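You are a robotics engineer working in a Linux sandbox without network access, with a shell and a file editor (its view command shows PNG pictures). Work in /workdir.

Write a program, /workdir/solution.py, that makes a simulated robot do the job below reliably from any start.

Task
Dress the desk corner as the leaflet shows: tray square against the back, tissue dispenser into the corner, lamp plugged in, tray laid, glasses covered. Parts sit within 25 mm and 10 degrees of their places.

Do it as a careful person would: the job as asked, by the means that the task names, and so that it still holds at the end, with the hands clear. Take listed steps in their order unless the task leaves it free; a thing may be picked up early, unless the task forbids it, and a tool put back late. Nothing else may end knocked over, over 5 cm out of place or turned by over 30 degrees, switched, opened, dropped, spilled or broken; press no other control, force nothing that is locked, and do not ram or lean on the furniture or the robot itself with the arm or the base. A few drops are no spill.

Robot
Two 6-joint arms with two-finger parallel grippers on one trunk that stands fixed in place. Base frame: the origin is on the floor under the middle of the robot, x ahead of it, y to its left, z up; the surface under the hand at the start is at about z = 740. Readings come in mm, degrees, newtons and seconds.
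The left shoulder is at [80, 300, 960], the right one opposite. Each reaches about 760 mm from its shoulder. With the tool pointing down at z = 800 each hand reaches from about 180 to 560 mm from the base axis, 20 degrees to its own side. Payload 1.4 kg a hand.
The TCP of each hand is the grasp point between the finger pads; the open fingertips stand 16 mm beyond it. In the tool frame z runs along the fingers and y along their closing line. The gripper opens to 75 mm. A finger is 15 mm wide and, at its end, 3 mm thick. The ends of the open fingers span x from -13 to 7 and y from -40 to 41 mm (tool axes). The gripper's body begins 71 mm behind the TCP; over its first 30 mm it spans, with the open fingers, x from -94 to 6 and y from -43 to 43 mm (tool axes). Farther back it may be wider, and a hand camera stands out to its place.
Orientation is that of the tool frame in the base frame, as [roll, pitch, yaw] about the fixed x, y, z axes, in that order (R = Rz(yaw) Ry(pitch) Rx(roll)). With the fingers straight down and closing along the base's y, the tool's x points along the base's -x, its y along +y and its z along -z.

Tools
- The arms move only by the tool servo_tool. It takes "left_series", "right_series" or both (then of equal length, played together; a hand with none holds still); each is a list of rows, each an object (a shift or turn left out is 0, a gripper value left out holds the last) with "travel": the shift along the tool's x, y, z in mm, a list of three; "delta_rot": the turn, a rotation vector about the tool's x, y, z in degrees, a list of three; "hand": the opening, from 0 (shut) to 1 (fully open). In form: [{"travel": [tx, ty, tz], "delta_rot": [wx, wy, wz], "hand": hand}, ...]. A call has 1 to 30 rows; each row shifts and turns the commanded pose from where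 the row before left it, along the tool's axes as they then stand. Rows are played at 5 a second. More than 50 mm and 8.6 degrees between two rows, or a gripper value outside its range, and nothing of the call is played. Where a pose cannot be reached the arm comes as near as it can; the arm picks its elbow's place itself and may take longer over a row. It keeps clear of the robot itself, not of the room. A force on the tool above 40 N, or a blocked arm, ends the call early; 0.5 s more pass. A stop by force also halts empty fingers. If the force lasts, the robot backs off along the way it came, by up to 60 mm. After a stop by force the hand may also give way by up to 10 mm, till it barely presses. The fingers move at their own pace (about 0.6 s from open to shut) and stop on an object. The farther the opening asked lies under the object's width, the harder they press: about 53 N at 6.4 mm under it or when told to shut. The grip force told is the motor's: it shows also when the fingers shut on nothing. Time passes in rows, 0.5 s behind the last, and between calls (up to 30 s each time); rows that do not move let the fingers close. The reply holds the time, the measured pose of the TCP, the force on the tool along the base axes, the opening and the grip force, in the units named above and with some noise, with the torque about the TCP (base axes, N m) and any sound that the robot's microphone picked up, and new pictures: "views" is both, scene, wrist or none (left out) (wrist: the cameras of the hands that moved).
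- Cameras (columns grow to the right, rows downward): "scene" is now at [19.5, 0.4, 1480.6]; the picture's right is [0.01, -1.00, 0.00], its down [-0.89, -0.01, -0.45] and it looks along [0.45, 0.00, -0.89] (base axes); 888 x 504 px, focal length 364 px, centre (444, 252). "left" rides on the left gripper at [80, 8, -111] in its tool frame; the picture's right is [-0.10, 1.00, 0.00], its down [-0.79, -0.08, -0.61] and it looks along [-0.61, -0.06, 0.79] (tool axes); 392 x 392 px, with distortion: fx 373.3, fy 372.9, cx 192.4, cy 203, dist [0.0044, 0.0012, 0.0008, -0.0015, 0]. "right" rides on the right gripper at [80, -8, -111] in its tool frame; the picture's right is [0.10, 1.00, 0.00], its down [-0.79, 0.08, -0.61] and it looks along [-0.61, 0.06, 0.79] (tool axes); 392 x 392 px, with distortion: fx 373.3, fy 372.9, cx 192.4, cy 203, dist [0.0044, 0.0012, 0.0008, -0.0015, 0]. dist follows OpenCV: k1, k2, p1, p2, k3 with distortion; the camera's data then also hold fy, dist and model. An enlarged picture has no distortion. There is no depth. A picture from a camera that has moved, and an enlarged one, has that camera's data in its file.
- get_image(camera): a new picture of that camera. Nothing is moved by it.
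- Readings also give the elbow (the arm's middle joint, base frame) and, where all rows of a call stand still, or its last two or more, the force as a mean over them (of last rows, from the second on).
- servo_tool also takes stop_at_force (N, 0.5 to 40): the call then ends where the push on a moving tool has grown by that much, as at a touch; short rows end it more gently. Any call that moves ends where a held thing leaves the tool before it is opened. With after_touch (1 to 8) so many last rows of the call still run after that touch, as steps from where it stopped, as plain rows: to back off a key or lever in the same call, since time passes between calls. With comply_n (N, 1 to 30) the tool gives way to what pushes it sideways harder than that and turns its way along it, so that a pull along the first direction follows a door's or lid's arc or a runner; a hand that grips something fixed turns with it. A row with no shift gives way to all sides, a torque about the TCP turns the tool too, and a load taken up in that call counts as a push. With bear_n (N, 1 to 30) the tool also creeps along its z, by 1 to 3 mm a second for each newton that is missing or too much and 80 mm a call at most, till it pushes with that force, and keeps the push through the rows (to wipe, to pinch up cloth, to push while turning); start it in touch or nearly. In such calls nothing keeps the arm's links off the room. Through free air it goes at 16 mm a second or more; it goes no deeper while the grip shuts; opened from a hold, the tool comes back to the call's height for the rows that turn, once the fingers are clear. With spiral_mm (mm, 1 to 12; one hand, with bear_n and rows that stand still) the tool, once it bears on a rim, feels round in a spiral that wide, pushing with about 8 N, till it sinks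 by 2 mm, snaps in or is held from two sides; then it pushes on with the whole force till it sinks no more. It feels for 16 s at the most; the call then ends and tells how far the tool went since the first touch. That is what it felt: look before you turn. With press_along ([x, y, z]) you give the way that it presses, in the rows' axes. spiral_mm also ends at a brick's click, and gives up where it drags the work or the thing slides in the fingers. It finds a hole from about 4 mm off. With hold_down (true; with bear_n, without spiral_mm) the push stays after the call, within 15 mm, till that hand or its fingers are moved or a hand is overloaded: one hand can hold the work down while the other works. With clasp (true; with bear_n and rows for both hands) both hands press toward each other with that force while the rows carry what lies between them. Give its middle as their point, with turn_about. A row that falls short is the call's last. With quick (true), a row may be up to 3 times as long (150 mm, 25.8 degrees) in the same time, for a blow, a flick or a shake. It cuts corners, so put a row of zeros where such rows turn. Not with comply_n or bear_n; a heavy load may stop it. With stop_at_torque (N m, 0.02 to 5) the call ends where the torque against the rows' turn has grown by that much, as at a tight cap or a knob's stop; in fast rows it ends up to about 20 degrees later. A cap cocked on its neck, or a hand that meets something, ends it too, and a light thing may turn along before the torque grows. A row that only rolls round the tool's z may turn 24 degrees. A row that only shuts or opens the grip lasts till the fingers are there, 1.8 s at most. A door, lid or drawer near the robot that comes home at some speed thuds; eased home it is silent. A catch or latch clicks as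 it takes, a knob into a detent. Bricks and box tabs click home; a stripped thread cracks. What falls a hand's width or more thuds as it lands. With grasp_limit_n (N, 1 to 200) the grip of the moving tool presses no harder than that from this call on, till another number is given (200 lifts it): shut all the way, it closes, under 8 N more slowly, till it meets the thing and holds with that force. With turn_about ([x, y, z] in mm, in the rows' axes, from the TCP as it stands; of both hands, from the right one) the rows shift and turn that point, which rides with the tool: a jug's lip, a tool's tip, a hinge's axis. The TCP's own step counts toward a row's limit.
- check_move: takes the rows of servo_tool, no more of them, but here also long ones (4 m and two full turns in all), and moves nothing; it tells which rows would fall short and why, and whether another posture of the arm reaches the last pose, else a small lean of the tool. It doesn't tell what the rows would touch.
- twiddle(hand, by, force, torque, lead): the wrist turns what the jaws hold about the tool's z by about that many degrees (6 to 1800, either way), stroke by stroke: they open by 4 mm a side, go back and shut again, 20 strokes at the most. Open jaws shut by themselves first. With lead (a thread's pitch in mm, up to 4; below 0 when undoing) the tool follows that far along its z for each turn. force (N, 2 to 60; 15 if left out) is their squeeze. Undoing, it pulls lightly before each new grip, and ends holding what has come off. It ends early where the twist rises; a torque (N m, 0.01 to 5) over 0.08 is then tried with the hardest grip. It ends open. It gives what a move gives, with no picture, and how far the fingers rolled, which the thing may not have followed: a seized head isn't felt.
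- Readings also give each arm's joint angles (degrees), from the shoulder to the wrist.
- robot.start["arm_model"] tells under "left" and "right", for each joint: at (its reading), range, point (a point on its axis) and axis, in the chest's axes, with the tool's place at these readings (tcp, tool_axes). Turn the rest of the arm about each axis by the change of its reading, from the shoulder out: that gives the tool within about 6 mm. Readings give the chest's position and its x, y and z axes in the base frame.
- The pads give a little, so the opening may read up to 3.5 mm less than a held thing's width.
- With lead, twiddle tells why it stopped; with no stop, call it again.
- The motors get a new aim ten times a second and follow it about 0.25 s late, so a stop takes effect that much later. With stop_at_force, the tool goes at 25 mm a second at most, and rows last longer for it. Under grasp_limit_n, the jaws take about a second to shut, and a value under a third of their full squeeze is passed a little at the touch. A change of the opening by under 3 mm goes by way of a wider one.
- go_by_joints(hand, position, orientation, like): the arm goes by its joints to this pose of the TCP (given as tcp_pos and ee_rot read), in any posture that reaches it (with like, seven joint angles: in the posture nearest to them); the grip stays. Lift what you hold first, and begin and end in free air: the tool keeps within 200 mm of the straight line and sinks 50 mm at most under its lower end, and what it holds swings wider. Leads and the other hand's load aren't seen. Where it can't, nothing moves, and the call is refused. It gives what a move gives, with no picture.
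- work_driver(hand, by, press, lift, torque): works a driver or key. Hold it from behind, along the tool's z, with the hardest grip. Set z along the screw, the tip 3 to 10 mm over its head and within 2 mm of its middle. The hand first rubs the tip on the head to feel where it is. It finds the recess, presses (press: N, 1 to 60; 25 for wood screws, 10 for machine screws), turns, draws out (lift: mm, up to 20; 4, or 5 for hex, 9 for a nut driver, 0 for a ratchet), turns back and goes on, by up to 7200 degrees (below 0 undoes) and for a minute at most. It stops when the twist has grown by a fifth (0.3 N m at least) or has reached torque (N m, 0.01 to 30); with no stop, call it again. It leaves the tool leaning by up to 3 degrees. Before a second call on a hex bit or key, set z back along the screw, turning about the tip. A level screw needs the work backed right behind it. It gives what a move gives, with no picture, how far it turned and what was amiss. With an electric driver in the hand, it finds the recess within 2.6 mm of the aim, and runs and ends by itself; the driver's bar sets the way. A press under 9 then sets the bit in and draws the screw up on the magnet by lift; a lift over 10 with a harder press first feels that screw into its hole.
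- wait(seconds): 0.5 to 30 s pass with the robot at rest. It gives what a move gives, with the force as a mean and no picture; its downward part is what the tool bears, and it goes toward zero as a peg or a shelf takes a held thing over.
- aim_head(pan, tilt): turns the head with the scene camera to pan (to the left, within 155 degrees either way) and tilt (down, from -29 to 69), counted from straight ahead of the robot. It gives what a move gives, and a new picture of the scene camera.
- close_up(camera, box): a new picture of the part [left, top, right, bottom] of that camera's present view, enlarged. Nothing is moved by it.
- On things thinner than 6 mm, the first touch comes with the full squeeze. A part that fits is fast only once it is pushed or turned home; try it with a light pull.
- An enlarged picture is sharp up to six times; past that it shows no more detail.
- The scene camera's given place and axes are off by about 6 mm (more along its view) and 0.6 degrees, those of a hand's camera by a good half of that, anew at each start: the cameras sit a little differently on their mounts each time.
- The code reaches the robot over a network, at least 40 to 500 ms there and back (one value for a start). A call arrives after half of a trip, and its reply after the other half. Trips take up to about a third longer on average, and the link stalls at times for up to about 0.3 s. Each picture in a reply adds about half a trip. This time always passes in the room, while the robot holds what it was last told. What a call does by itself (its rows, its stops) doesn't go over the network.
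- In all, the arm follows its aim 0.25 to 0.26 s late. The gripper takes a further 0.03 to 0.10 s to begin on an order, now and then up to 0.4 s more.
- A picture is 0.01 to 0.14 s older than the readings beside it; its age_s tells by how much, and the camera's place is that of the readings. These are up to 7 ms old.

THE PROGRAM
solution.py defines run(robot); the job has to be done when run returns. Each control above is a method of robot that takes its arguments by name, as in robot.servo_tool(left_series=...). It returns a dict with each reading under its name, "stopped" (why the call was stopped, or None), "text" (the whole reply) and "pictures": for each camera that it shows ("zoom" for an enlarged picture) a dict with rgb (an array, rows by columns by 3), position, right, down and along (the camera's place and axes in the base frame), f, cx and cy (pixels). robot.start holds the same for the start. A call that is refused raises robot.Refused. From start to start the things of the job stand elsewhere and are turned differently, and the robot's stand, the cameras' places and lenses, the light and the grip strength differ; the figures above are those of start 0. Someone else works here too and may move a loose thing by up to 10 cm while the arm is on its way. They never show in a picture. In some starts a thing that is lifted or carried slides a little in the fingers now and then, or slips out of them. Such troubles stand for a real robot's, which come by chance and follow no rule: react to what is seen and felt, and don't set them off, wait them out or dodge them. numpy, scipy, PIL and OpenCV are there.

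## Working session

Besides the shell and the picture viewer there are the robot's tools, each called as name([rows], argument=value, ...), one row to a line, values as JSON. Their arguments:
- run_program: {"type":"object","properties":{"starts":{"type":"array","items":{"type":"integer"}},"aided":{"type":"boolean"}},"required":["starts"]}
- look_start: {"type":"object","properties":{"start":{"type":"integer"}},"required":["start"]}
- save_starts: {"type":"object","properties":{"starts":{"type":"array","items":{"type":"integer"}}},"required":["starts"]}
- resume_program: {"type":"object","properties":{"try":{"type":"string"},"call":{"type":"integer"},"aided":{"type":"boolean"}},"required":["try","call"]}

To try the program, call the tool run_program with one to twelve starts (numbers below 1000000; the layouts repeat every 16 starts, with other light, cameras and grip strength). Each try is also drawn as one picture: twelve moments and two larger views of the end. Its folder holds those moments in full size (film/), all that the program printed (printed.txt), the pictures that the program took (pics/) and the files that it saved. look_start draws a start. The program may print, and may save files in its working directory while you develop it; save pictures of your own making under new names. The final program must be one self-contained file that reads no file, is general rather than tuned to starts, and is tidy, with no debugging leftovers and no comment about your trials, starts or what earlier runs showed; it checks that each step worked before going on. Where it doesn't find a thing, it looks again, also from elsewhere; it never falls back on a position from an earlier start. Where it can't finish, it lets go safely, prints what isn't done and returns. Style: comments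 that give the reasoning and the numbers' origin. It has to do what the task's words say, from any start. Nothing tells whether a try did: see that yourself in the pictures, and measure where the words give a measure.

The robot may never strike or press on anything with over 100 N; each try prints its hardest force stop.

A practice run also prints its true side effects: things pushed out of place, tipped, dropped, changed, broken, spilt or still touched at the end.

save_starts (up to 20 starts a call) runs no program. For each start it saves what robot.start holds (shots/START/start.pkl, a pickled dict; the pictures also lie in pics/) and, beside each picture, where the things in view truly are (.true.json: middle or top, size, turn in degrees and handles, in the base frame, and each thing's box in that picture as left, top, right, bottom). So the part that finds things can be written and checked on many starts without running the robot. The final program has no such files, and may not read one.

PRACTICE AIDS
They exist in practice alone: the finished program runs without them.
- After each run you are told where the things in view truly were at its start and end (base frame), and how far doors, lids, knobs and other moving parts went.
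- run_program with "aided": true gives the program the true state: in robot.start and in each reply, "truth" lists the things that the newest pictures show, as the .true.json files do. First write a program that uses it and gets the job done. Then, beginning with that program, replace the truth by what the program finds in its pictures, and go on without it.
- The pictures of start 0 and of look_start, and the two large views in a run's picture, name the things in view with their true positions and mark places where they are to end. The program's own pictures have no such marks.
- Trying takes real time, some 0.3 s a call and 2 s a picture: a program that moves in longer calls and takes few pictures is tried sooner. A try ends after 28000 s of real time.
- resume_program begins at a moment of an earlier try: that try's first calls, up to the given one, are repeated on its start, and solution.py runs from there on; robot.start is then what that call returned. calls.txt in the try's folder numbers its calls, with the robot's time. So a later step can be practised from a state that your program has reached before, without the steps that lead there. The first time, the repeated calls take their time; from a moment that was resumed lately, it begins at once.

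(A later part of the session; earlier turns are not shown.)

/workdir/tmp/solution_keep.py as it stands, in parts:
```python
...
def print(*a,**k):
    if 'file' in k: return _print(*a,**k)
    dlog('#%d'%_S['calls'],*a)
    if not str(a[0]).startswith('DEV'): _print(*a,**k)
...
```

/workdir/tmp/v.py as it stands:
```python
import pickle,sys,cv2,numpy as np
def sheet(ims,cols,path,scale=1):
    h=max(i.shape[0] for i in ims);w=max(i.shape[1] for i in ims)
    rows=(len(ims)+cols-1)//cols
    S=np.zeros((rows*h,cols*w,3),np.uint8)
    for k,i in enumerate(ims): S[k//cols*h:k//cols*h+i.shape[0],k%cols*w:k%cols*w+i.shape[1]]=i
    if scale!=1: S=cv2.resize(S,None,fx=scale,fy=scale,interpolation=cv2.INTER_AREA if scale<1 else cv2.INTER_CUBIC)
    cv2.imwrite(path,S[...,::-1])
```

```bash
cd /workdir; sed -n 291,560p src/h_task.py
```

```text
        if not self.lower(arm, place, 7):
            self.desk.uneven.append(place)
            raise Trouble(f"something lies under the {arm.held.name}")

    def transfer(self, move, step=None):
        arm, thing, desk = move.arm, move.thing, self.desk
        print("DEV move", arm.side, thing.name, round(move.cost, 1), move.place[:3, 3], move.final, thing.grasps.index(move.grasp))
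        self.take(arm, thing, move.grasp, move.take_turn)
        arm.carry(shift(0, 0, LIFT) @ thing.T, 8)
        self.look(arm)
        if move.final:
            step.tries += 1
        if move.final and thing is desk.lamp:
            return self.insert_pins(arm, step.goal())
        if move.final and step.on:
            return self.cover(arm, move.place, step)
        if move.final and thing is desk.dispenser:
            # It comes down clear of both boards and is then slid against them.
            into_corner = desk.corner.T[:3, :3] @ (1, 1, 0)
            self.set_down(arm, shift(*-14 * into_corner) @ move.place)
            arm.carry(move.place, 3, 0.7 * into_corner)
            arm.carry(move.place, push=2.5 * into_corner - UP)
        else:
            self.set_down(arm, move.place)
        self.stand(arm, move.place[2, 3])

    def insert_pins(self, arm, home):
        """Line the lamp's pins up by sight and feed them in till the socket holds it."""
        plug = Plug(arm, home)
        self.go(arm, plug.hand_at(-45))
        self.look(arm)
        for _ in range(3):
            for gap in (14, 5):
                arm.carry(plug.at(-gap))
                self.look(arm)
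            arm.settle(plug.hand_at(-3), 0.5)
            self.look(arm)
            plug.press(0, 0)
            if plug.enters() or plug.feels_for_holes():
                break
        else:
            raise Trouble("the lamp's pins did not find their holes")
        for force in (12, 15):  # more would bend this leaning hand's soft wrist away
            if force == 12 or plug.depth < 8:
                self.attempt(plug.press, force, plug.depth + 1)
        plug.press(0, plug.depth)
        self.leave(arm, plug.at(Lamp.PINS if arm.held.snapped else plug.depth))

    def press_home(self, step):
        """Take the lamp anew with a nearly level hand, and rock it in until it is heard to snap."""
        lamp, solids = self.desk.lamp, self.desk.solids(self.desk.lamp)
        arm = min(self.arms, key=lambda arm: grasp_costs(arm, lamp, [lamp.LEVEL], lamp.T[None], solids)[0].min())
        self.take(arm, lamp, lamp.LEVEL)
        self.look(arm)
        plug = Plug(arm, step.goal())
        for force in (8, 12, 14, 16, 18, 20, 22):  # the contacts give way at 14 to 18 N
            if not lamp.snapped:
                plug.press(force, plug.depth + 1)
            if not lamp.snapped and force >= 12:
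                plug.rock()
        plug.press(0, plug.depth)
        self.leave(arm, plug.at(Lamp.PINS if lamp.snapped else plug.depth))

    def cover(self, arm, place, step):
        """The cover has 2.5 mm of play on the glass, so it is lined up by sight from just above."""
        def seat():
            return shift(*(step.goal() - place)[:3, 3]) @ place

        self.go(arm, shift(0, 0, LIFT) @ seat() @ inv(arm.hold))
        self.look(arm)
        for _ in range(3):
            arm.carry(shift(0, 0, 24) @ seat())
            self.look(arm)
            arm.settle(shift(0, 0, 22) @ seat() @ inv(arm.hold))
            self.look(arm)
            if self.lower(arm, seat(), 20):
                return self.stand(arm, place[2, 3])
        raise Trouble("the cover does not go over the glass")

    def boxes_in(self, solids, thing):
        """Whether these solids would touch the thing, or leave no good grasp of it."""
        gap = gaps(solids, apply(thing.T[None], thing.skin), 0)[0]
        if not 10 < gap < FAR:
            return gap < FAR
        now, then = [min(take_costs(arm, thing, self.desk.solids(thing) + more)[0].min() for arm in self.arms)
                     for more in ([], solids)]
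        return then > now + 4

    def move_aside(self, thing, keep_out=()):
        wanted = [solid for step in self.steps[1:] if thing not in step.things
                  for solid in step.things[0].solids_at(step.home)]
        move = plan_move(self.desk, self.arms, thing, [], [*keep_out, *wanted])
        if move is None:
            raise Trouble(f"the {thing.name} is in the way and can't be moved")
        self.transfer(move)

    def slide_tray(self, step):
        desk, tray = self.desk, self.desk.tray
        way, blockers = plan_slide(desk)
        if blockers:
            return self.move_aside(blockers[0], [Tray.bulk.at(T) for T in way])
        options = []
        for arm in self.arms:
            costs = grasp_costs(arm, tray, tray.grasps, way, desk.solids(tray))[0]
            for grasp, cost in zip(tray.grasps, costs.T):
                count = np.r_[cost, np.inf].argmax()  # how far along the way this grasp can follow
                if count > 3:
                    from_front = apply(inv(desk.corner.T) @ way[-1] @ grasp.T, PINCH)[0] < -240
                    merit = count + (4 + 2 * from_front) * (count == len(way)) - cost[0] - cost[:count].mean()
                    options.append((merit, arm, grasp, count))
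        if not options:
            raise Trouble("no rim of the tray can be reached")
        _, arm, grasp, count = max(options, key=lambda option: option[0])
        print("DEV slide", arm.side, count, tray.grasps.index(grasp), grasp.T[:3, 3])
        self.take(arm, tray, grasp)
        moved = np.cumsum(np.r_[0, norm(np.diff(apply(way, tray.skin), axis=0)).max(1)])[:count]
        for leg in np.unique(moved // 50):  # after each 50 mm, see how it has slewed in the grip
            place = way[:count][moved // 50 == leg][-1]
            arm.carry(place, 8, Tray.DRAG * unit((place - tray.T)[:3, 3]), np.zeros(3))
            self.look(arm)
            print("DEV tray", (tray.T - place)[:2, 3], twist_of(inv(arm.T) @ tray.T @ inv(arm.hold))[2:] * (1, 57, 57, 57), _terr(tray))
        if count == len(way):
            step.tries += 1
            arm.carry(way[-1], push=4.5 * desk.corner.T[:3, 0], point=np.zeros(3))  # the board squares it
            print("DEV tray", (tray.T - place)[:2, 3], _terr(tray))
        self.stand(arm, DESK_Z)

    # -- the whole ------------------------------------------------------------
    def work_on(self, step):
        desk = self.desk
        placed = [other.filled_by(0.85) for other in self.steps if other is not step]
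        things = [thing for thing in step.things if thing not in placed]
        if all(thing.T is None for thing in things):
            raise Trouble(f"{step.name} can't be found")
        if things[0] is desk.tray:
            return self.slide_tray(step)
        if things[0] is desk.lamp and step.filled_by(1):
            return self.press_home(step)
        goal = step.goal()
        for other in desk.known(desk.corner, desk.leaflet, desk.tray, *placed):
            if other not in things and self.boxes_in(things[0].solids_at(goal), other):
                return self.move_aside(other)
        goals = [goal, goal @ turn(2, math.pi)] if things[0].period == math.pi else [goal]
        moves = [plan_move(desk, self.arms, thing, goals) for thing in things if thing.T is not None]
        move = min(filter(None, moves), key=lambda move: move.cost, default=None)
        if move is None:
            raise Trouble(f"no way was found to bring {step.name}")
        self.transfer(move, step)

    def put_away(self, arm):
        """Stand the load at the nearest free place that the grasp allows."""
        thing = arm.held
        if not thing.lifted:
            return self.stand(arm, DESK_Z)
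        if thing is self.desk.lamp and norm((thing.T - thing.homes[0])[:3, 3]) < 30:  # its pins may be in the socket
            plug = Plug(arm, thing.homes[0])
            if plug.depth < 8:
                arm.carry(plug.at(-14))
            if plug.depth >= 8:  # the socket holds it
                return self.leave(arm, plug.at(plug.depth))
        self.attempt(arm.carry, shift(0, 0, 20) @ thing.T)
        places, costs = stopovers(self.desk, thing, [])
        more, turns = grasp_costs(arm, thing, [arm.grasp], places, self.desk.solids(thing), 30 * DEG)
        k = (costs + more[:, 0]).argmin()
        self.set_down(arm, places[k] @ turn(2, turns[k, 0]))
        self.stand(arm, places[k, 2, 3])

    def let_down(self, arm):
        """The last resort: straight down till the load bears on something; there it is given up."""
        drop = arm.held.T[2, 3] - DESK_Z
        arm.forget_load()
        arm.reach(shift(0, 0, -drop) @ arm.T, GENTLE, stop_at_force=8)

    def draw_back(self, arm):
        if not arm.is_parked:
            arm.relax()
            arm.grip(arm.grasp.opening if arm.grasp else OPEN)
            arm.reach(plan_approach(arm, arm.T, apply(arm.T, PINCH), self.desk.solids()), 10)

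    def attempt(self, action, *arguments):
        """Returns whether the action went through."""
        try:
            action(*arguments)
            return True
        except (Trouble, self.robot.Refused) as trouble:
            print(trouble)
            return False

    def recover(self):
        """Empty the hands and draw them back from whatever they were at."""
        for arm in self.arms:
            clear = False
            arm.mishaps[arm.grasp] += not arm.is_parked
            for way_out in (self.put_away, self.put_away, self.let_down):
                if arm.held and not arm.grasp.fits(arm.width):
                    arm.forget_load()
                if arm.held:
                    clear = self.attempt(way_out, arm) and way_out == self.put_away
            if not clear:
                self.attempt(self.draw_back, arm)

    def prepare(self):
        for arm in self.arms:  # the hands start over a desk of which nothing is known, so they rise before they swing
            arm.follow(np.linspace(arm.q, np.r_[arm.q[0], arm.parked[1:]], 12), BRISK)
            arm.reset_aim(arm.parked)
            arm.calibrate_mount()
        if "head pan, tilt" in self.robot.start:  # else the scene camera is one far off in the room
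            self.desk.find_corner()
        if self.desk.corner.T is None:
            self.find_corner_by_hand()
        self.list_steps()

    def survey(self, things):
        """Look over the desk; without the head camera, over these things only."""
        self.park(*self.arms)
        if self.desk.scene_pose is not None:
            self.desk.survey()
        elif things:
            self.inspect(things)
            self.park(*self.arms)

    def open_steps(self):
        return [step for step in self.steps if not step.done()]

    def next_move(self):
        """Look over the desk and make one move toward the first step that isn't done."""
        desk = self.desk
        loose = desk.known(desk.corner, desk.leaflet)
        self.survey([thing for thing in loose if thing.doubt > 1 or not self.open_steps()])
        steps = self.open_steps()
        self.finished = not steps or steps[0].rounds >= 10
        if not self.finished:
            steps[0].rounds += 1
            if desk.missing():  # all of them, lest a load is set on one
                self.hunt()
            self.work_on(steps[0])

    def work(self):
        desk = self.desk
        for arm in self.arms if desk.scene_pose is not None else ():
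            marks = np.vstack([apply(thing.T, thing.skin[::3]) for thing in desk.known(desk.leaflet)])
            if not self.attempt(self.get_bearings, arm, marks):
                self.recover()
        if desk.leaflet.T is None and not self.attempt(self.find_leaflet):
            self.recover()
        troubles = 0
        while not self.finished and troubles < 20:
            if not self.attempt(self.next_move):
                troubles += 1
                self.recover()


def run(robot):
    job = Job(robot)
    if not job.attempt(job.prepare):
        print("Not done: the whole job")
        return
    job.work()
    left = [step.name for step in job.open_steps()]
    print("Not done: " + ", ".join(left) if left else "The desk corner is dressed.")
```

```bash
cd /workdir; cat tmp/dev.py; for s in 28 42 49; do echo == $s; grep -v "^$" runs/046_start$s/dev.txt | cut -c1-220 | head -60; done
```

```text
# ---- dev harness
import pickle as _pk, time as _tm, os as _os, traceback as _tb
np.set_printoptions(linewidth=200,suppress=True,precision=1)
_NAMES={'tray':'guest tray','tissue dispenser':'tissue dispenser','bottle':'mini water bottle','lamp':'plug-in lamp','cover':'glass cover','remote':'television handset','tumbler':'small tumbler'}
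_S={'n':0,'truth':[], 'calls':0}
_LOG=open('dev.txt','w')
def dlog(*a): print(*a,file=_LOG,flush=True)
_print=print
def print(*a,**k):
    if 'file' in k: return _print(*a,**k)
    dlog('#%d'%_S['calls'],*a)
    if not str(a[0]).startswith('DEV'): _print(*a,**k)
class _Spy:
    def __init__(s,r): s._r=r; s.start=r.start; s.Refused=r.Refused
    def __getattr__(s,name):
        f=getattr(s._r,name)
        def g(**k):
            _S['calls']+=1
            r=f(**k)
            if r.get('truth'): _S['truth']=r['truth']
            _S['reply']=r
            odd=[l for l in r.get('text','').splitlines() if not l.startswith(('left_','right_','chest','head','time','taken','left joints allow','right joints allow','truth'))]
            if (odd and name!='close_up') or r.get('stopped'): dlog('#%d'%_S['calls'],'REPLY',name,'|'.join(odd)[:300])
            return r
        return g
def _terr(t):
    tr=[x for x in _S['truth'] if x['name']==_NAMES.get(t.name)]
    if not tr or t.T is None: return ''
    mid=apply(t.T,(1.6 if t.name=='lamp' else 0,0,(t.skin[:,2].max())/2))
    x=min(tr,key=lambda x:norm(np.array(x['centre'])-mid))
    s='(%.0f,%.0f,%.0f'%tuple(mid-x['centre'])
    if t.period: s+=',%.0fd'%(wrap(yaw_of(t.T)-(x['yaw']+(0 if t.name.startswith('tis') else 90))*DEG,t.period)/DEG)
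    return s+(' tilt%d'%x['tilt'] if x.get('tilt') else '')+')'
def _draw(v,desk,things,k=1):
    im=cv2.resize(v.rgb,None,fx=k,fy=k,interpolation=cv2.INTER_CUBIC)
    for t in things:
        if t.T is None: continue
        for u in (v.project(t.guess(t.T,1,desk.hulls(t)).edges_in(v)[:,:3])+.5)*k-.5: cv2.circle(im,(int(u[0]*16),int(u[1]*16)),16,(255,0,0),-1,cv2.LINE_AA,4)
    return im
def _state(desk): return [(t.name,None if t.T is None else t.T.copy(),t.doubt) for t in [desk.corner,desk.leaflet]+desk.loose]
def _armstate(arm,desk): return dict({k:getattr(arm,k) for k in('side','errors','covariance','hold','first_hold','q','mount','reading','width','aim','load')},held=desk.loose.index(arm.held) if arm.held else None,grasp=arm.held.grasps.index(arm.grasp) if arm.held and arm.grasp in arm.held.grasps else None)
_g=Desk.glance
def _glance(self,arm,*a,**k):
    n=_S['n']=_S['n']+1; before=_state(self); ab=_armstate(arm,self); T0=arm.T; self.last_hand=None
    view,S=_g(self,arm,*a,**k); h=self.last_hand; d=twist_of(inv(T0)@arm.T)
    _pk.dump(dict(pic=_S['reply'].get('pictures',{}).get(arm.side),reply={k:v for k,v in _S['reply'].items() if k not in('pictures','truth')},state=before,after=_state(self),arm=ab,truth=_S['truth'],wood=dict(self.wood)),open('g%03d.pkl'%n,'wb'))
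    cv2.imwrite('g%03d.jpg'%n,_draw(view,self,self.known(),1.5)[...,::-1])
    dlog('#%d'%_S['calls'],'g%03d'%n,arm.side[0],arm.T[:3,3].round(),'d',d[:3],d[3:]/DEG,'n%d sh%.2f u%.1f'%(h.seen,h.share,norm(h.u)) if h else '',*['%s%s:%.1f/%.1f/%.1f%s'%('*' if t is arm.held else '',t.name[:3],s.colour,s.guess.share,s.visible,_terr(t) if s.stays else 'X'+_terr(t)) for t,s in S.items() if s.visible>.3 or s.guess.seen>12 or t is arm.held])
    return view,S
Desk.glance=_glance
_snd=Arm.send
_MOV=[]
def _send(self,poses,*a,**k):
    q0,c0=self.q,joints_for(self.side,self.aim)[0]
    try: return _snd(self,poses,*a,**k)
    finally: _MOV.append(dict(n=_S['calls'],side=self.side,q0=q0,c0=c0,c=joints_for(self.side,poses)[0],q=self.q,held=self.held and self.held.name,k=k))
Arm.send=_send
_s=Desk.survey
def _survey(self,*a,**k):
    n=_S['n']=_S['n']+1; before=_state(self); tr=[]; oc=self.robot.close_up
    def cu(**k):
        r=oc(**k); tr.extend(r.get('truth') or []); return r
    self.robot.__dict__['close_up']=cu
    try: view=_s(self,*a,**k)
    finally: del self.robot.__dict__['close_up']
    _S['truth']=tr
    _pk.dump(dict(rgb=view.rgb,f=view.f,centre=view.centre,T=view.T,state=before,after=_state(self),truth=tr,wood=dict(self.wood)),open('s%03d.pkl'%n,'wb'))
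    cv2.imwrite('s%03d.jpg'%n,_draw(view,self,self.known())[100:850,100:1676,::-1])
    dlog('#%d'%_S['calls'],'s%03d'%n,*['%s%s'%(t.name[:3],'MISSING' if t.T is None else _terr(t) or '-') for t in self.loose])
    return view
Desk.survey=_survey
if 'run' in globals():
    _run=run
    def run(robot):
        t=_tm.process_time()
        try: _run(_Spy(robot))
        except Exception: print(_tb.format_exc()[-1500:])
        _pk.dump(_MOV,open('mov.pkl','wb')); print('calls',_S['calls'],'cpu %.0f'%(_tm.process_time()-t))
== 28
#21 g001 spot left (array([572.1,   4.2, 740. ]), np.float64(2.094949789321066))
#22 g002 l [ 339.  201. 1020.] d [-2.5  4.3 -9.9] [ 0.  -3.1 -2.3] n151 sh0.95 u1.8 des:1.0/0.9/1.0
#24 g003 l [315.  86. 950.] d [-2.6 -0.   2.1] [ 0.1  0.2 -0.2] n90 sh0.93 u1.5 des:0.4/0.9/0.6
#26 g004 l [ 372.  188. 1009.] d [ 0.1  2.3 -0.2] [-0.1 -0.3  0.2] n134 sh0.99 u1.7 des:0.1/1.0/0.8
#28 g005 l [ 313.   87. 1007.] d [ 1.  -0.3  0.8] [ 0.2  0.5 -0.1] n137 sh0.93 u1.7 des:-1.0/0.9/1.0
#28 DEV corner [569.4 -19.2 740. ] -0.4391847951357357 [-2.3  1.9 -2.5]
#32 g006 r [327. -96. 956.] d [-16.8  -6.4   3.2] [ 1.7 -2.3  1.1] n117 sh0.95 u2.2 des:0.9/1.0/0.8
#34 g007 r [ 369. -186.  948.] d [0.5 1.7 1.8] [-0.   0.7  0.2] n101 sh0.91 u1.1 des:0.9/0.9/0.4
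#36 g008 r [ 312.  -89. 1010.] d [ 0.6 -0.1 -0.6] [ 0.1 -0.   0.1] n77 sh0.91 u0.8 des:-1.0/0.9/0.6
#36 DEV corner [564.4 -18.  740. ] -0.3549621729144231 [-5.   0.3  0.1]
#38 g009 r [ 341. -402. 1010.] d [ 0.1 -0.  -0.1] [-0.  0.  0.] n11 sh0.69 u0.5
#38 found bot(-0,-9,0) bot(1,-8,0) tum(2,-8,-0)
#43 g010 l [ 290.  492. 1010.] d [-0.  -0.1  0. ] [-0.  -0.1 -0. ] n19 sh0.79 u0.3 des:0.0/0.8/0.0
#43 found lam(224,-172,0,-40d tilt90) rem(6,-6,1,-1d)
#45 g011 l [ 290.  492. 1010.] d [-1.5 -1.5  0.3] [ 0.2 -0.1  0. ] n159 sh0.82 u1.1 des:0.0/0.9/0.0 lam:0.7/0.5/0.6X(224,-172,0,-40d tilt90) rem:1.0/1.0/1.0(5,-6,1,-0d)
#51 g012 r [ 360. -300. 1011.] d [-0.7  0.5  0.1] [-0.2 -0.3  0.2] n139 sh0.98 u1.0 bot:1.0/1.0/0.3X(-0,-9,0) bot:1.0/1.0/1.0(2,-8,0) tum:0.6/1.0/0.5(3,-8,-0)
#51 found lea[ 737. -403.]
#56 g013 l [278. 221. 951.] d [ 0.4 -0.6  1.4] [ 0.3  0.3 -0.1] n130 sh0.53 u1.7 des:0.0/0.8/0.0 lam:0.1/0.3/1.0X(224,-172,0,-40d tilt90)
#56 found tis(4,-6,0,-0d)
#58 g014 l [ 328. -158. 1011.] d [-1.7  3.3  0.9] [-0.2 -0.1 -0.2] n231 sh0.97 u2.0 bot:0.6/1.0/1.0(1,-9,1) bot:0.6/1.0/0.6(2,-8,1) tum:0.8/1.0/0.8(2,-8,-0)
#58 found cov(2,-6,1) tum(1,-7,-0)
#60 g015 l [277. 221. 952.] d [ 0.5 -0.2  1.4] [0.2 0.2 0. ] n141 sh0.92 u1.2 des:0.0/0.9/0.0 tis:0.9/1.0/0.8(4,-6,0,-0d) lam:1.0/0.6/0.5(223,-172,-0,-42d tilt90)
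#65 g016 l [290. 300. 950.] d [0.  0.2 0.1] [-0.3  0.5 -0. ] n410 sh0.76 u1.7 des:-0.1/0.9/0.4 tis:1.0/1.0/0.3(4,-6,0,-1d) bot:-0.4/0.9/1.0(1,-8,1) bot:-0.4/0.8/1.0(2,-8,1) cov:0.6/0.3/1.0X(2,-6,1) tum:0.5/0.5/0.7X(2,-8,
#65 found tra(36,-29,0,-90d)
#67 g017 l [174. 497. 950.] d [ 0.9 -0.9  0.4] [ 0.4  0.1 -0.1] n168 sh0.94 u1.6 tis:1.0/1.0/0.3(4,-6,0,-1d) lam:0.9/0.6/0.5(223,-172,-0,-42d tilt90) rem:1.0/1.0/1.0(6,-6,1,-0d)
#69 g018 l [259. -47. 950.] d [0.4 0.3 0.4] [ 0.   0.2 -0. ] n351 sh0.89 u0.9 tra:0.9/0.8/0.3(36,-29,0,-90d) bot:0.2/1.0/1.0(1,-9,1) bot:0.4/1.0/0.9(2,-8,1) cov:0.9/0.6/1.0(1,-6,1) tum:0.9/0.9/0.9(2,-9,-0)
#69 found cov(1,-6,1)
#69 The desk corner is dressed.
#69 calls 69 cpu 17
== 42
#21 g001 spot left (array([551. ,  17.3, 740. ]), np.float64(-4.2109098009505495))
#22 g002 l [ 340.  198. 1010.] d [1.9 0.2 0.8] [ 0.5  0.7 -0.4] n137 sh0.96 u0.5 des:-1.0/1.0/0.9
#24 g003 l [317.  88. 954.] d [-5.7 -1.3  0.3] [-0.2 -0.7  0.6] n103 sh0.92 u2.3 des:0.1/0.9/0.8
#26 g004 l [ 369.  187. 1010.] d [-0.3 -1.1  0.5] [ 1.   0.8 -0.3] n135 sh0.98 u2.5 des:0.2/1.0/0.9
#28 g005 l [371. 187. 949.] d [-0.4  0.5 -0. ] [-0.  -0.1  0. ] n101 sh0.93 u1.0 des:-1.0/0.9/0.6
#28 DEV corner [549.2  33.3 740. ] -0.7406829760280479 [  0.3 -17.3   3.5]
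#34 g006 r [309. -95. 958.] d [ 2.4 -3.5 -9.7] [ 2.6 -0.9 -4.9] n154 sh0.95 u2.8 des:-1.0/0.9/0.9
#36 g007 r [ 365. -186. 1007.] d [0.3 4.4 1.6] [ 0.6  0.9 -0.6] n168 sh0.93 u2.5 des:0.8/0.9/1.0
#38 g008 r [ 314.  -89. 1009.] d [-1.1  0.7  1.1] [-0.2  0.5 -0.1] n83 sh0.94 u1.5 des:0.9/0.9/0.6
#38 DEV corner [556.5  30.7 740. ] -0.9325853352630256 [ 7.2 -0.7 -0.2]
#40 g009 r [ 360. -300. 1012.] d [ 0.2 -1.1  0.1] [0.3 0.1 0.2] n11 sh0.55 u0.8
#40 found bot(-4,-9,1) tum(-1,-11,0)
#42 g010 r [ 341. -403. 1009.] d [-0.  -0.7  0.3] [ 0.1 -0.  -0.1] n85 sh0.79 u0.4 bot:1.0/1.0/0.7(-2,-8,1) tum:0.8/0.7/0.9(-5,-9,0)
#42 found lea[ 738. -384.] bot(-7,-8,1) tum(-14,-8,0)
#46 g011 r [ 289. -492.  948.] d [-0.1 -2.1  1.8] [-0.1 -0.1 -0. ] n160 sh0.98 u1.4 bot:0.7/1.0/0.3(-2,-8,1) bot:0.8/1.0/1.0(-6,-7,1)
#48 g012 r [ 290. -491.  949.] d [-0.2  0.   0. ] [-0.  0. -0.] n170 sh0.92 u0.2 bot:0.7/1.0/0.3(-2,-8,1) bot:0.8/1.0/1.0(-6,-7,1)
#50 g013 r [ 290. -492.  949.] d [-0.1  0.7  0.4] [ 0.   0.1 -0.1] n181 sh0.92 u1.4 bot:0.7/1.0/0.3(-2,-8,1) bot:0.8/1.0/1.0(-7,-8,1)
#52 g014 r [ 290. -493.  950.] d [-0.1  0.4  0.1] [-0.   0.1 -0. ] n182 sh0.93 u1.1 bot:0.6/1.0/0.3(-2,-8,1) bot:0.8/1.0/1.0(-7,-8,1)
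#57 g015 r [ 358. -301.  949.] d [ 0.3 -0.5  0.1] [0.1 0.  0.1] n176 sh0.93 u0.9 des:0.8/0.9/1.0
#57 found tra(-4,-8,0,-1d) tis(50,-75,0,85d)
#59 g016 r [ 210. -561.  950.] d [-0.9 -0.2  0.2] [-0.2  0.6 -0.5] n265 sh0.87 u2.7 des:1.0/0.7/0.2 tra:0.7/1.0/0.3(-4,-8,0,-1d) bot:0.5/1.0/1.0(-3,-8,0) bot:0.8/1.0/1.0(-7,-8,1) tum:1.0/0.2/0.3X(-5,-9,0) tum:0.9/0.5/0.4
#59 found cov(-6,-7,0) cov(-6,-7,1)
#61 g017 r [293. 105. 951.] d [ 0.3 -0.2  0.1] [-0.   0.1  0.1] n91 sh0.39 u1.0 des:0.0/0.9/0.0 tis:0.2/0.2/0.6X(50,-75,0,85d)
#61 found lam(-3,-6,-0,-3d tilt90)
#63 g018 r [ 559. -117. 1008.] d [ 0.4 -0.6  0.4] [-0.   0.3  0.1] n243 sh0.67 u1.2 des:-0.3/0.8/1.0 tis:0.4/0.5/1.0X(50,-75,0,85d) lam:0.9/0.8/1.0(3,-6,-0,-4d tilt90)
#65 g019 r [ 236. -448.  950.] d [-0.9 -0.4  0.4] [-0.1  0.3 -0.4] n509 sh0.88 u1.9 des:0.7/1.0/1.0 tra:0.9/0.9/0.5(-3,-16,-0,-1d) tis:0.6/0.4/0.6X(50,-75,0,85d) bot:0.7/1.0/0.2(-3,-8,0) bot:0.8/1.0/0.5(-7,-7,1) cov:1.0/
#71 g020 l [266. 642. 952.] d [-5.7 -3.8  1.9] [ 0.7 -0.5 -0.4] n35 sh0.97 u2.1 lam:1.0/1.0/0.2(3,-6,-0,-4d tilt90)
#71 found rem(10,-11,0,-1d)
#71 The desk corner is dressed.
#71 calls 71 cpu 22
== 49
#21 g001 spot left (array([508.1,  74.3, 740. ]), np.float64(-2.7774058618050907))
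#22 g002 l [ 342.  194. 1011.] d [-0.8 -2.1  0.6] [0.8 1.1 0.9] n160 sh0.98 u0.9 des:1.0/1.0/1.0
#24 g003 l [317.  88. 949.] d [-3.5  0.1  2.7] [-0.2 -0.2  0.5] n141 sh0.99 u2.0 des:1.0/1.0/0.9
#26 g004 l [ 370.  186. 1011.] d [-0.6 -1.3 -1.5] [0.2 0.1 0.2] n145 sh0.98 u1.7 des:1.0/1.0/0.8
#28 g005 l [391. 301. 949.] d [0.2 0.6 0.8] [ 0.3 -0.  -0.1] n146 sh1.00 u0.8 des:0.6/1.0/1.0
#28 DEV corner [497.2  82.4 740. ] -1.4304420242783624 [-9.  -3.8  1.3]
#34 g006 r [296. -91. 956.] d [  9.2   8.  -12.2] [-0.5 -1.5  1.6] n156 sh0.97 u2.3 des:-0.5/1.0/1.0
#36 g007 r [ 224.  -14. 1007.] d [2.  0.6 0.7] [-0.1  0.5  0. ] n156 sh0.98 u1.9 des:1.0/1.0/1.0
#38 g008 r [ 368. -186. 1010.] d [-1.1  1.6 -0.4] [0.2 0.1 0.2] n192 sh0.89 u0.9 des:0.3/0.9/1.0
#38 DEV corner [504.9  87.1 740. ] -1.1283605037780127 [8.1 2.1 0.3]
#40 g009 r [ 360. -300.  950.] d [0.1 0.  0. ] [-0. -0.  0.] n8 sh0.01 u0.0
#40 found lea[ 718. -308.] bot(-8,-2,1) tum(-11,-3,0)
#46 g010 l [ 326. -160.  950.] d [-0.2 -0.4  1.4] [ 0.1  0.  -0.1] n150 sh0.84 u0.9 bot:0.8/0.8/1.0(-10,-2,1) tum:0.8/0.9/0.8(-12,-2,0)
#46 found bot(-10,-3,1)
#52 g011 r [ 290. -301.  949.] d [ 0.8 -0.3  0.1] [ 0.3 -0.3  0. ] n200 sh0.95 u1.2 des:0.5/0.9/1.0 bot:1.0/1.0/0.1(-10,-2,1)
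#52 found tum(-10,-0,0)
#54 g012 r [ 206. -561.  948.] d [ 2.5  2.7 -0.9] [-0.1  0.4 -0.1] n250 sh0.89 u1.8 bot:0.6/1.0/1.0(-10,-2,1) bot:0.3/0.9/1.0(-10,-3,1) tum:0.9/0.8/1.0(-12,-2,0)
#54 found cov(-13,-1,0) cov(-10,1,1)
#56 g013 r [261.  46. 950.] d [ 0.  -0.8  0.2] [0.4 0.  0.2] n34 sh0.82 u1.5 des:0.0/0.8/0.0
#56 found tis(-1,-2,-0,-1d) lam(-2,-7,0,17d tilt90)
#58 g014 r [ 556. -120. 1009.] d [ 0.8  0.5 -1. ] [-0.  -0.1  0.4] n243 sh0.88 u1.4 des:-0.3/0.9/1.0 tis:0.6/0.9/1.0(-1,0,-0,-2d) lam:0.1/0.8/0.9(1,-6,0,26d tilt90)
#64 g015 l [258. 646. 950.] d [0. 0. 0.] [-0. -0.  0.] n38 sh0.18 u1.3 lam:1.0/1.0/0.6(2,6,0,-2d tilt90)
#64 found rem(6,2,1,-1d)
#66 g016 l [211.  41. 949.] d [1.9 0.5 1.4] [-0.1  0.5 -0.1] n367 sh0.79 u1.9 bot:0.4/1.0/0.9(-10,-2,1) bot:0.3/1.0/0.1(-10,-3,1) cov:0.8/0.4/0.9X(-13,-1,0) cov:1.0/0.6/1.0(-11,2,1) tum:1.0/1.0/0.8(-12,-3,0) tum:0.8/1.0/
#69 g017 l [278. 377. 948.] d [ 1.8 -2.8  0.5] [0.1 0.2 0.6] n121 sh0.90 u2.8 lam:0.5/0.9/1.0(2,5,-0,-1d tilt90)
#72 g018 l [ 501.  137. 1009.] d [-0.4  0.9  0.6] [ 0.1  0.1 -0.3] n432 sh0.70 u1.4 des:-0.5/0.6/1.0X bot:0.5/1.0/1.0(-10,-2,1) bot:-0.4/0.9/0.2(-10,-3,1) cov:0.9/0.1/0.4X(-13,-1,0) cov:0.9/0.4/0.4X(-11,2,1) tum:0.7/0.8/
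#75 g019 l [ 531.  300. 1009.] d [ 0.4 -1.6  0.3] [0.1 0.  0. ] n25 sh0.53 u1.4 des:0.0/0.2/0.0X
#78 g020 l [237. 449. 947.] d [1.2 0.2 1.8] [ 0.3 -0.1 -0.2] n390 sh0.90 u1.8 des:0.2/1.0/1.0 tis:1.0/0.9/0.9(-1,1,-0,-1d) bot:-0.3/0.9/1.0(-10,-2,1) bot:0.0/0.9/0.1(-10,-3,1) tum:0.6/0.6/0.5X(-13,-3,0)
#80 g021 l [ 322. -159.  950.] d [ 0.3 -0.2  0.6] [-0.   0.   0.1] n180 sh0.94 u0.5 bot:0.7/1.0/0.3(-10,-2,1) cov:1.0/0.9/1.0(-13,-0,1) tum:0.9/1.0/0.7(-13,-3,0) tum:0.8/1.0/0.5(-10,-0,0)
#82 g022 l [290. 491. 951.] d [-1.4 -0.9  0.3] [ 0.2 -0.1 -0.1] n144 sh0.95 u1.7 des:0.0/1.0/0.0 tis:1.0/1.0/0.1(-1,1,-0,-1d) rem:1.0/0.9/1.0(3,-1,1,-1d)
#84 g023 l [589. 298. 952.] d [ 0.  -0.4  0.3] [-0.1  0.2 -0.1] n182 sh0.69 u1.0 des:0.1/0.6/0.4X bot:-0.5/0.6/0.7X(-10,-2,1) bot:-0.4/0.9/0.9(-10,-3,1) cov:0.5/0.3/0.5X(-13,-0,1)
#87 g024 l [366. 556. 952.] d [-0.4 -0.6 -0.5] [ 0.  -0.1  0.1] n86 sh0.95 u0.9 lam:0.3/1.0/1.0(1,5,-0,0d tilt90)
#87 The desk corner is dressed.
#87 calls 87 cpu 20
```

```bash
cd /workdir; ls shots/28 shots/28/pics 2>/dev/null; ls shots | tr '\n' ' ' | cut -c1-800; python3 - <<'E'
import pickle,numpy as np,glob
from PIL import Image
ims=[]
for s in (28,42,44,49,60,87,1002,1010):
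    try: d=pickle.load(open(f'shots/{s}/start.pkl','rb'))
    except Exception as e: print(s,e); continue
    p=d['pictures']['scene']
    print(s,p['rgb'].shape,np.round(p['position']),np.round(p['along'],2),p['f'])
    ims.append(p['rgb'])
h=min(i.shape[0] for i in ims); w=min(i.shape[1] for i in ims)
ims=[i[:h,:w] for i in ims][:6]
Image.fromarray(np.vstack([np.hstack(ims[i:i+2]) for i in range(0,len(ims)-1,2)])).save('tmp/a.png')
E
```

```text
shots/28:
pics
start.pkl

shots/28/pics:
000_left.json
000_left.png
000_left.true.json
000_right.json
000_right.png
000_right.true.json
000_scene.json
000_scene.png
000_scene.true.json
0 1 10 100 1000 1001 1002 1003 1004 1005 1006 1007 1008 1009 101 1010 1011 1012 1013 1014 1015 1016 1017 1018 1019 102 103 104 105 106 107 108 109 11 110 111 112 113 114 115 116 117 118 119 12 120 121 122 123 124 125 126 127 128 129 13 130 131 132 133 134 135 136 137 138 139 14 15 2 28 3 4 40 41 42 43 44 45 46 47 48 49 5 50 500020 500021 500022 500023 500024 500025 500026 500027 500028 500029 500030 500031 500032 500033 500034 500035 500036 500037 500038 500039 51 52 53 54 55 56 57 58 59 6 60 61 62 63 64 65 66 67 68 69 7 70 71 72 73 74 75 76 77 78 79 8 80 81 82 83 84 85 86 87 88 89 9 90 91 92 93 94 95 96 97 98 
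28 (504, 888, 3) [ -923. -2384.  1646.] [ 0.49  0.83 -0.27] 692.4
42 (504, 888, 3) [-1302. -2768.  1965.] [ 0.52  0.8  -0.31] 692.4
44 (504, 888, 3) [-1369. -2650.  2122.] [ 0.53  0.76 -0.37] 692.4
49 (504, 888, 3) [ -821. -3375.  1713.] [ 0.34  0.91 -0.22] 692.4
60 (504, 888, 3) [-1285. -2838.  1958.] [ 0.5   0.81 -0.31] 692.4
87 (504, 888, 3) [ -664. -3532.  1954.] [ 0.31  0.91 -0.28] 692.4
1002 (504, 888, 3) [-1251. -2813.  2049.] [ 0.5   0.8  -0.33] 692.4
1010 (504, 888, 3) [ -825. -3406.  1793.] [ 0.37  0.9  -0.24] 692.4
```

View /workdir/tmp/a.png

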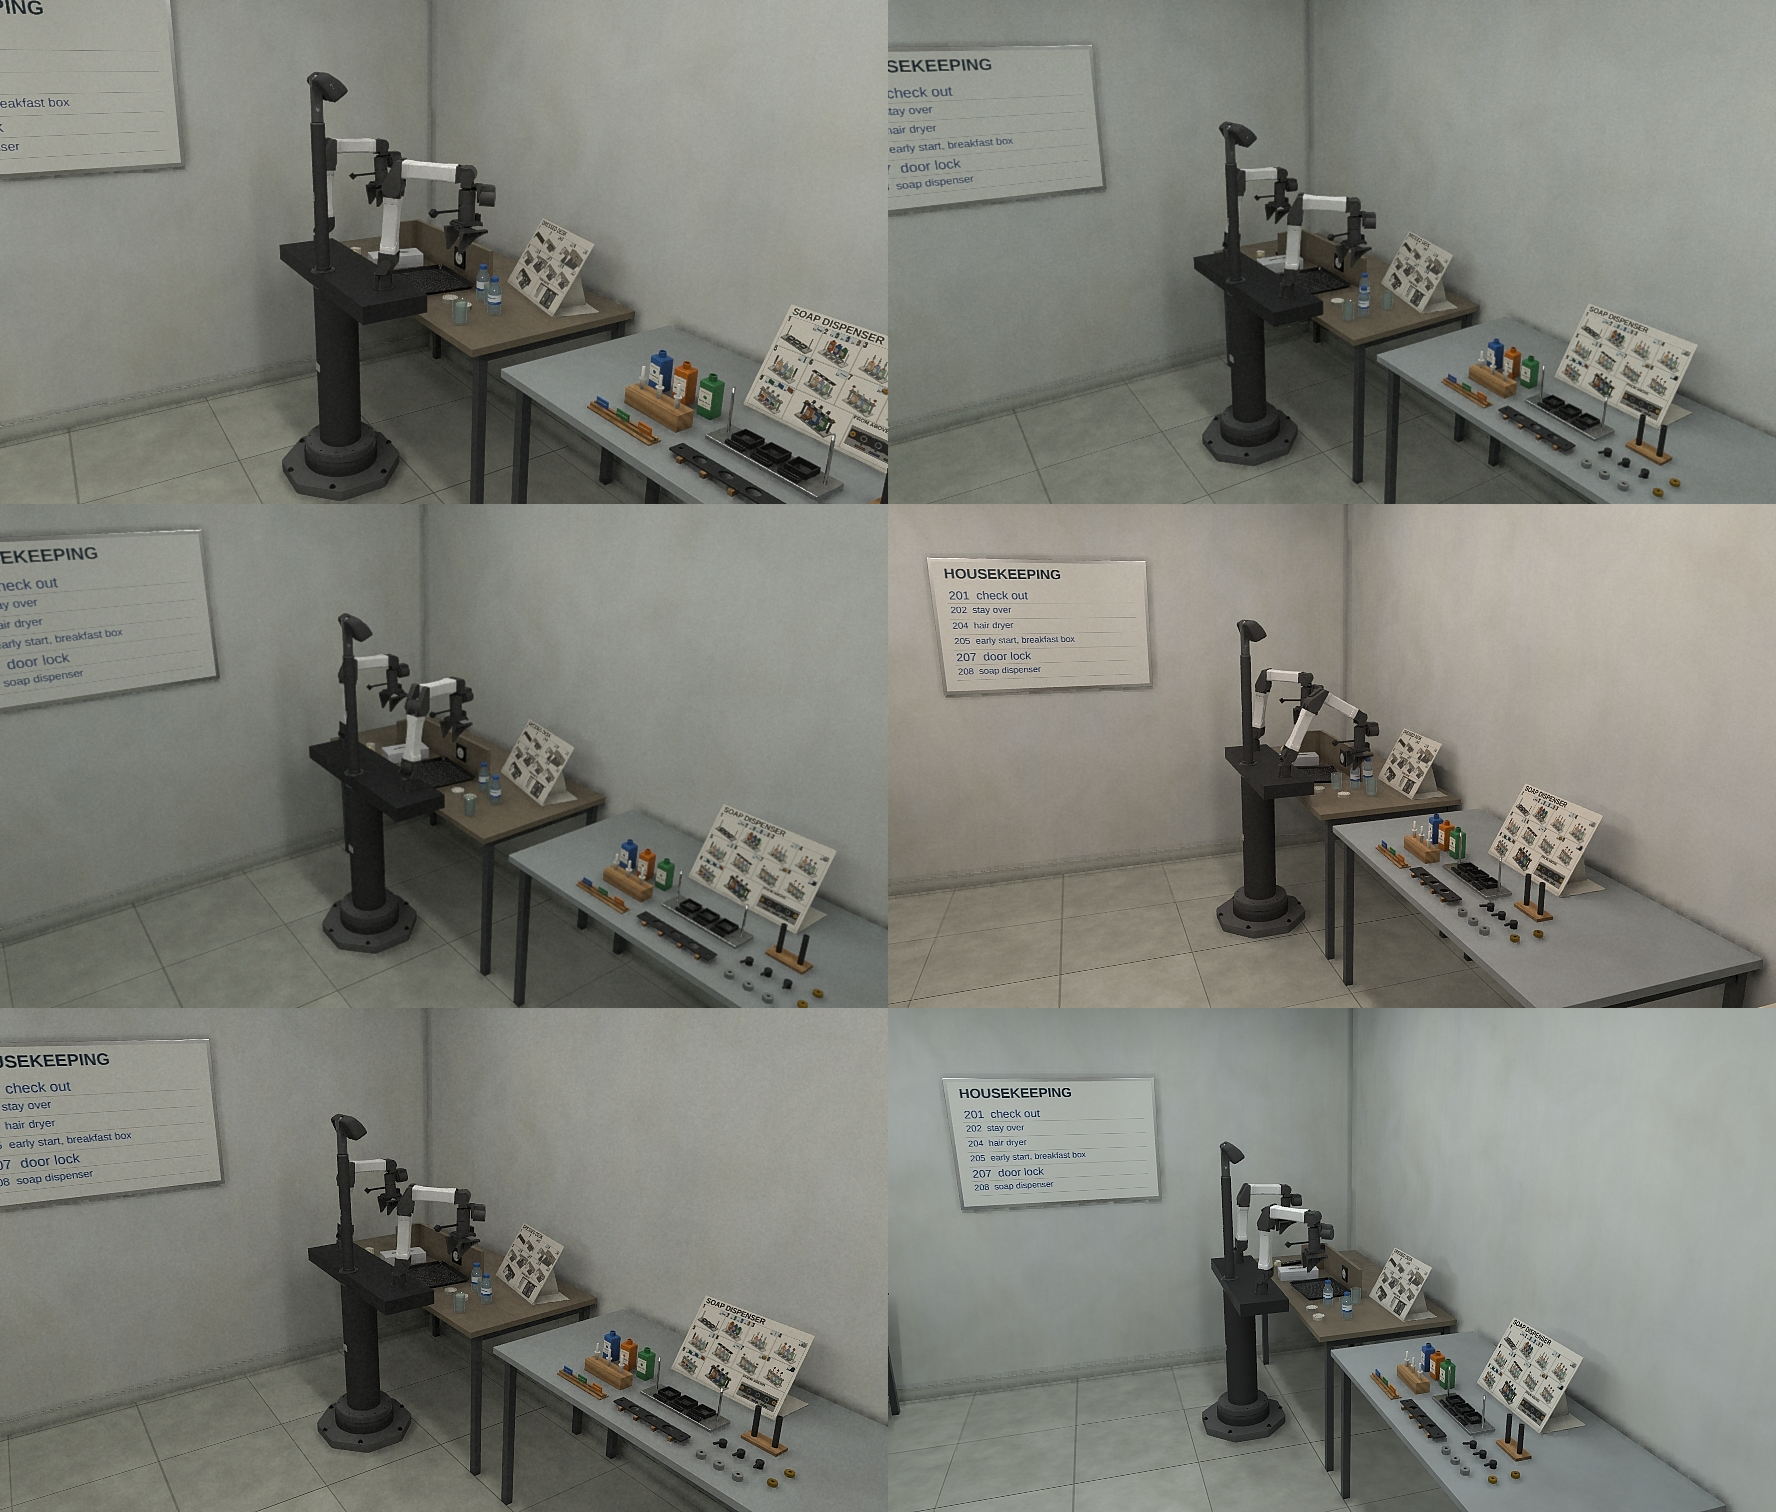

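```bash
cd /workdir; cat tmp/off.py; python3 - <<'E'
import pickle,glob,numpy as np
np.set_printoptions(precision=2,suppress=True,linewidth=200)
for run in ('037_start30','037_start35','046_start49','046_start42'):
    W={'left':[],'right':[]}
    for f in sorted(glob.glob(f'runs/{run}/g*.pkl')):
        d=pickle.load(open(f,'rb')); s=d['arm']['side']
        if s in d['wood']: W[s].append(d['wood'][s])
    for s,w in W.items():
        w=np.array(w); print(run,s,len(w)); print(np.percentile(w,[0,10,50,90,100],axis=0).T)
E
```

```text
import sys,pickle,time,glob;sys.path.insert(0,'/workdir/tmp')
from v import *
exec(''.join(open(f).read() for f in sorted(glob.glob('/workdir/src/[a-z]_*.py'))))
np.set_printoptions(linewidth=200,suppress=True,precision=1)
def rundir(r): return glob.glob('/workdir/runs/%03d_*'%r)[0] if isinstance(r,int) else '/workdir/runs/'+r
class FakeRobot:
    def __init__(s,pic=None): s.pic=pic
    def get_image(s,camera): return {'pictures':{camera:s.pic}}
def mkdesk(state,wood={}):
    d=Desk(None)
    for t,(n,T,doubt) in zip([d.corner,d.leaflet]+d.loose,state): t.T,t.doubt=T,doubt
    d.wood=dict(wood); return d
def mkarm(side,robot=None):
    class R: start={side+'_tcp_pos':[300,300*SIDES[side],1030],side+'_ee_rot':[180,0,180],side+'_grip_width':75}
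    a=Arm(R,side); a.robot=robot; return a
def load_g(r,n,key='state'):
    G=pickle.load(open(rundir(r)+'/g%03d.pkl'%n,'rb')); d=mkdesk(G[key],G['wood']); a=mkarm(G['arm']['side'],FakeRobot(G['pic']))
    a.__dict__.update(G['arm'])
    if a.first_hold is None: a.first_hold=a.hold
    def send(*x,**k):
        if 'reply' in G: a.read(G['reply'])
        return {'pictures':{a.side:G['pic']}}
    a.send=send
    if a.held is not None: a.held=d.loose[a.held]; a.grasp=a.held.grasps[a.grasp] if a.grasp<len(a.held.grasps) else a.held.grasps[0]
    return d,a,G
def load_s(r,n,key='state'):
    G=pickle.load(open(rundir(r)+'/s%03d.pkl'%n,'rb')); d=mkdesk(G[key],G['wood']); T=G['T']
    v=View(dict(rgb=G['rgb'],f=G['f'],cx=G['centre'][0]+.5,cy=G['centre'][1]+.5,position=T[:3,3],right=T[:3,0],down=T[:3,1],along=T[:3,2])); v.wood=G['wood']['scene']; d.scene_pose=T
    return d,v,G
def draw(v,desk,things,k=1,samples=False):
    im=cv2.resize(v.rgb,None,fx=k,fy=k,interpolation=cv2.INTER_CUBIC)
    for t in things:
        if t.T is None: continue
        for u in (v.project(t.guess(t.T,1,desk.hulls(t)).edges_in(v)[:,:3])+.5)*k-.5: cv2.circle(im,(int(u[0]*16),int(u[1]*16)),16,(255,0,0),-1,cv2.LINE_AA,4)
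        if samples:
            for u,s in zip((v.project(apply(facing(v,t,t.T[None])[0],t.samples[:,:3]))+.5)*k-.5,t.samples): cv2.circle(im,(int(u[0]*16),int(u[1]*16)),24,(0,255,0) if s[4]>0 else (0,0,255),-1,cv2.LINE_AA,4)
    return im
037_start30 left 28
[[4.06 4.29 4.54 4.64 4.65]
 [0.12 0.13 0.15 0.17 0.18]
 [0.02 0.02 0.03 0.03 0.03]]
037_start30 right 47
[[4.4  4.55 4.68 4.77 4.86]
 [0.15 0.16 0.17 0.17 0.19]
 [0.03 0.03 0.03 0.04 0.04]]
037_start35 left 21
[[4.2  4.29 4.62 4.71 4.76]
 [0.17 0.17 0.21 0.22 0.23]
 [0.03 0.03 0.03 0.03 0.03]]
037_start35 right 46
[[4.36 4.51 4.65 4.76 4.8 ]
 [0.13 0.14 0.15 0.16 0.16]
 [0.04 0.04 0.04 0.05 0.05]]
046_start49 left 15
[[4.42 4.64 4.75 4.92 4.98]
 [0.24 0.26 0.27 0.28 0.29]
 [0.02 0.02 0.02 0.03 0.03]]
046_start49 right 8
[[4.27 4.42 4.66 4.77 4.85]
 [0.06 0.11 0.16 0.17 0.18]
 [0.02 0.03 0.04 0.04 0.04]]
046_start42 left 5
[[4.12 4.15 4.23 4.83 4.93]
 [0.04 0.05 0.15 0.23 0.24]
 [0.   0.01 0.01 0.03 0.03]]
046_start42 right 14
[[4.23 4.68 4.74 4.87 4.89]
 [0.06 0.23 0.25 0.27 0.27]
 [0.02 0.03 0.04 0.04 0.04]]
```

```bash
cd /workdir; cat tmp/sh.py; python3 tmp/sh.py 046_start49 1-24 x0.5
```

```text
import sys,glob;sys.path.insert(0,'/workdir/tmp')
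from v import *
d=glob.glob('/workdir/runs/%03d_*'%int(sys.argv[1]))[0] if sys.argv[1].isdigit() else '/workdir/runs/'+sys.argv[1]
ims=[]
for a in sys.argv[2:]:
    if a.startswith('x'): continue
    lo,_,hi=a.partition('-')
    for n in range(int(lo),int(hi or lo)+1):
        for f in glob.glob(d+'/[gs]%03d.jpg'%n):
            if hi and '/s' in f[-9:]: continue
            im=cv2.imread(f)[...,::-1].copy(); cv2.putText(im,str(n),(5,25),0,.9,(255,255,0),2); ims.append(im)
sc=[float(a[1:]) for a in sys.argv if a.startswith('x')]
big=ims[0].shape[1]>1000
sheet(ims,min(len(ims),1 if big else 4 if len(ims)>6 else 3),'/workdir/tmp/a.png',sc[0] if sc else 1 if big else .75)
```

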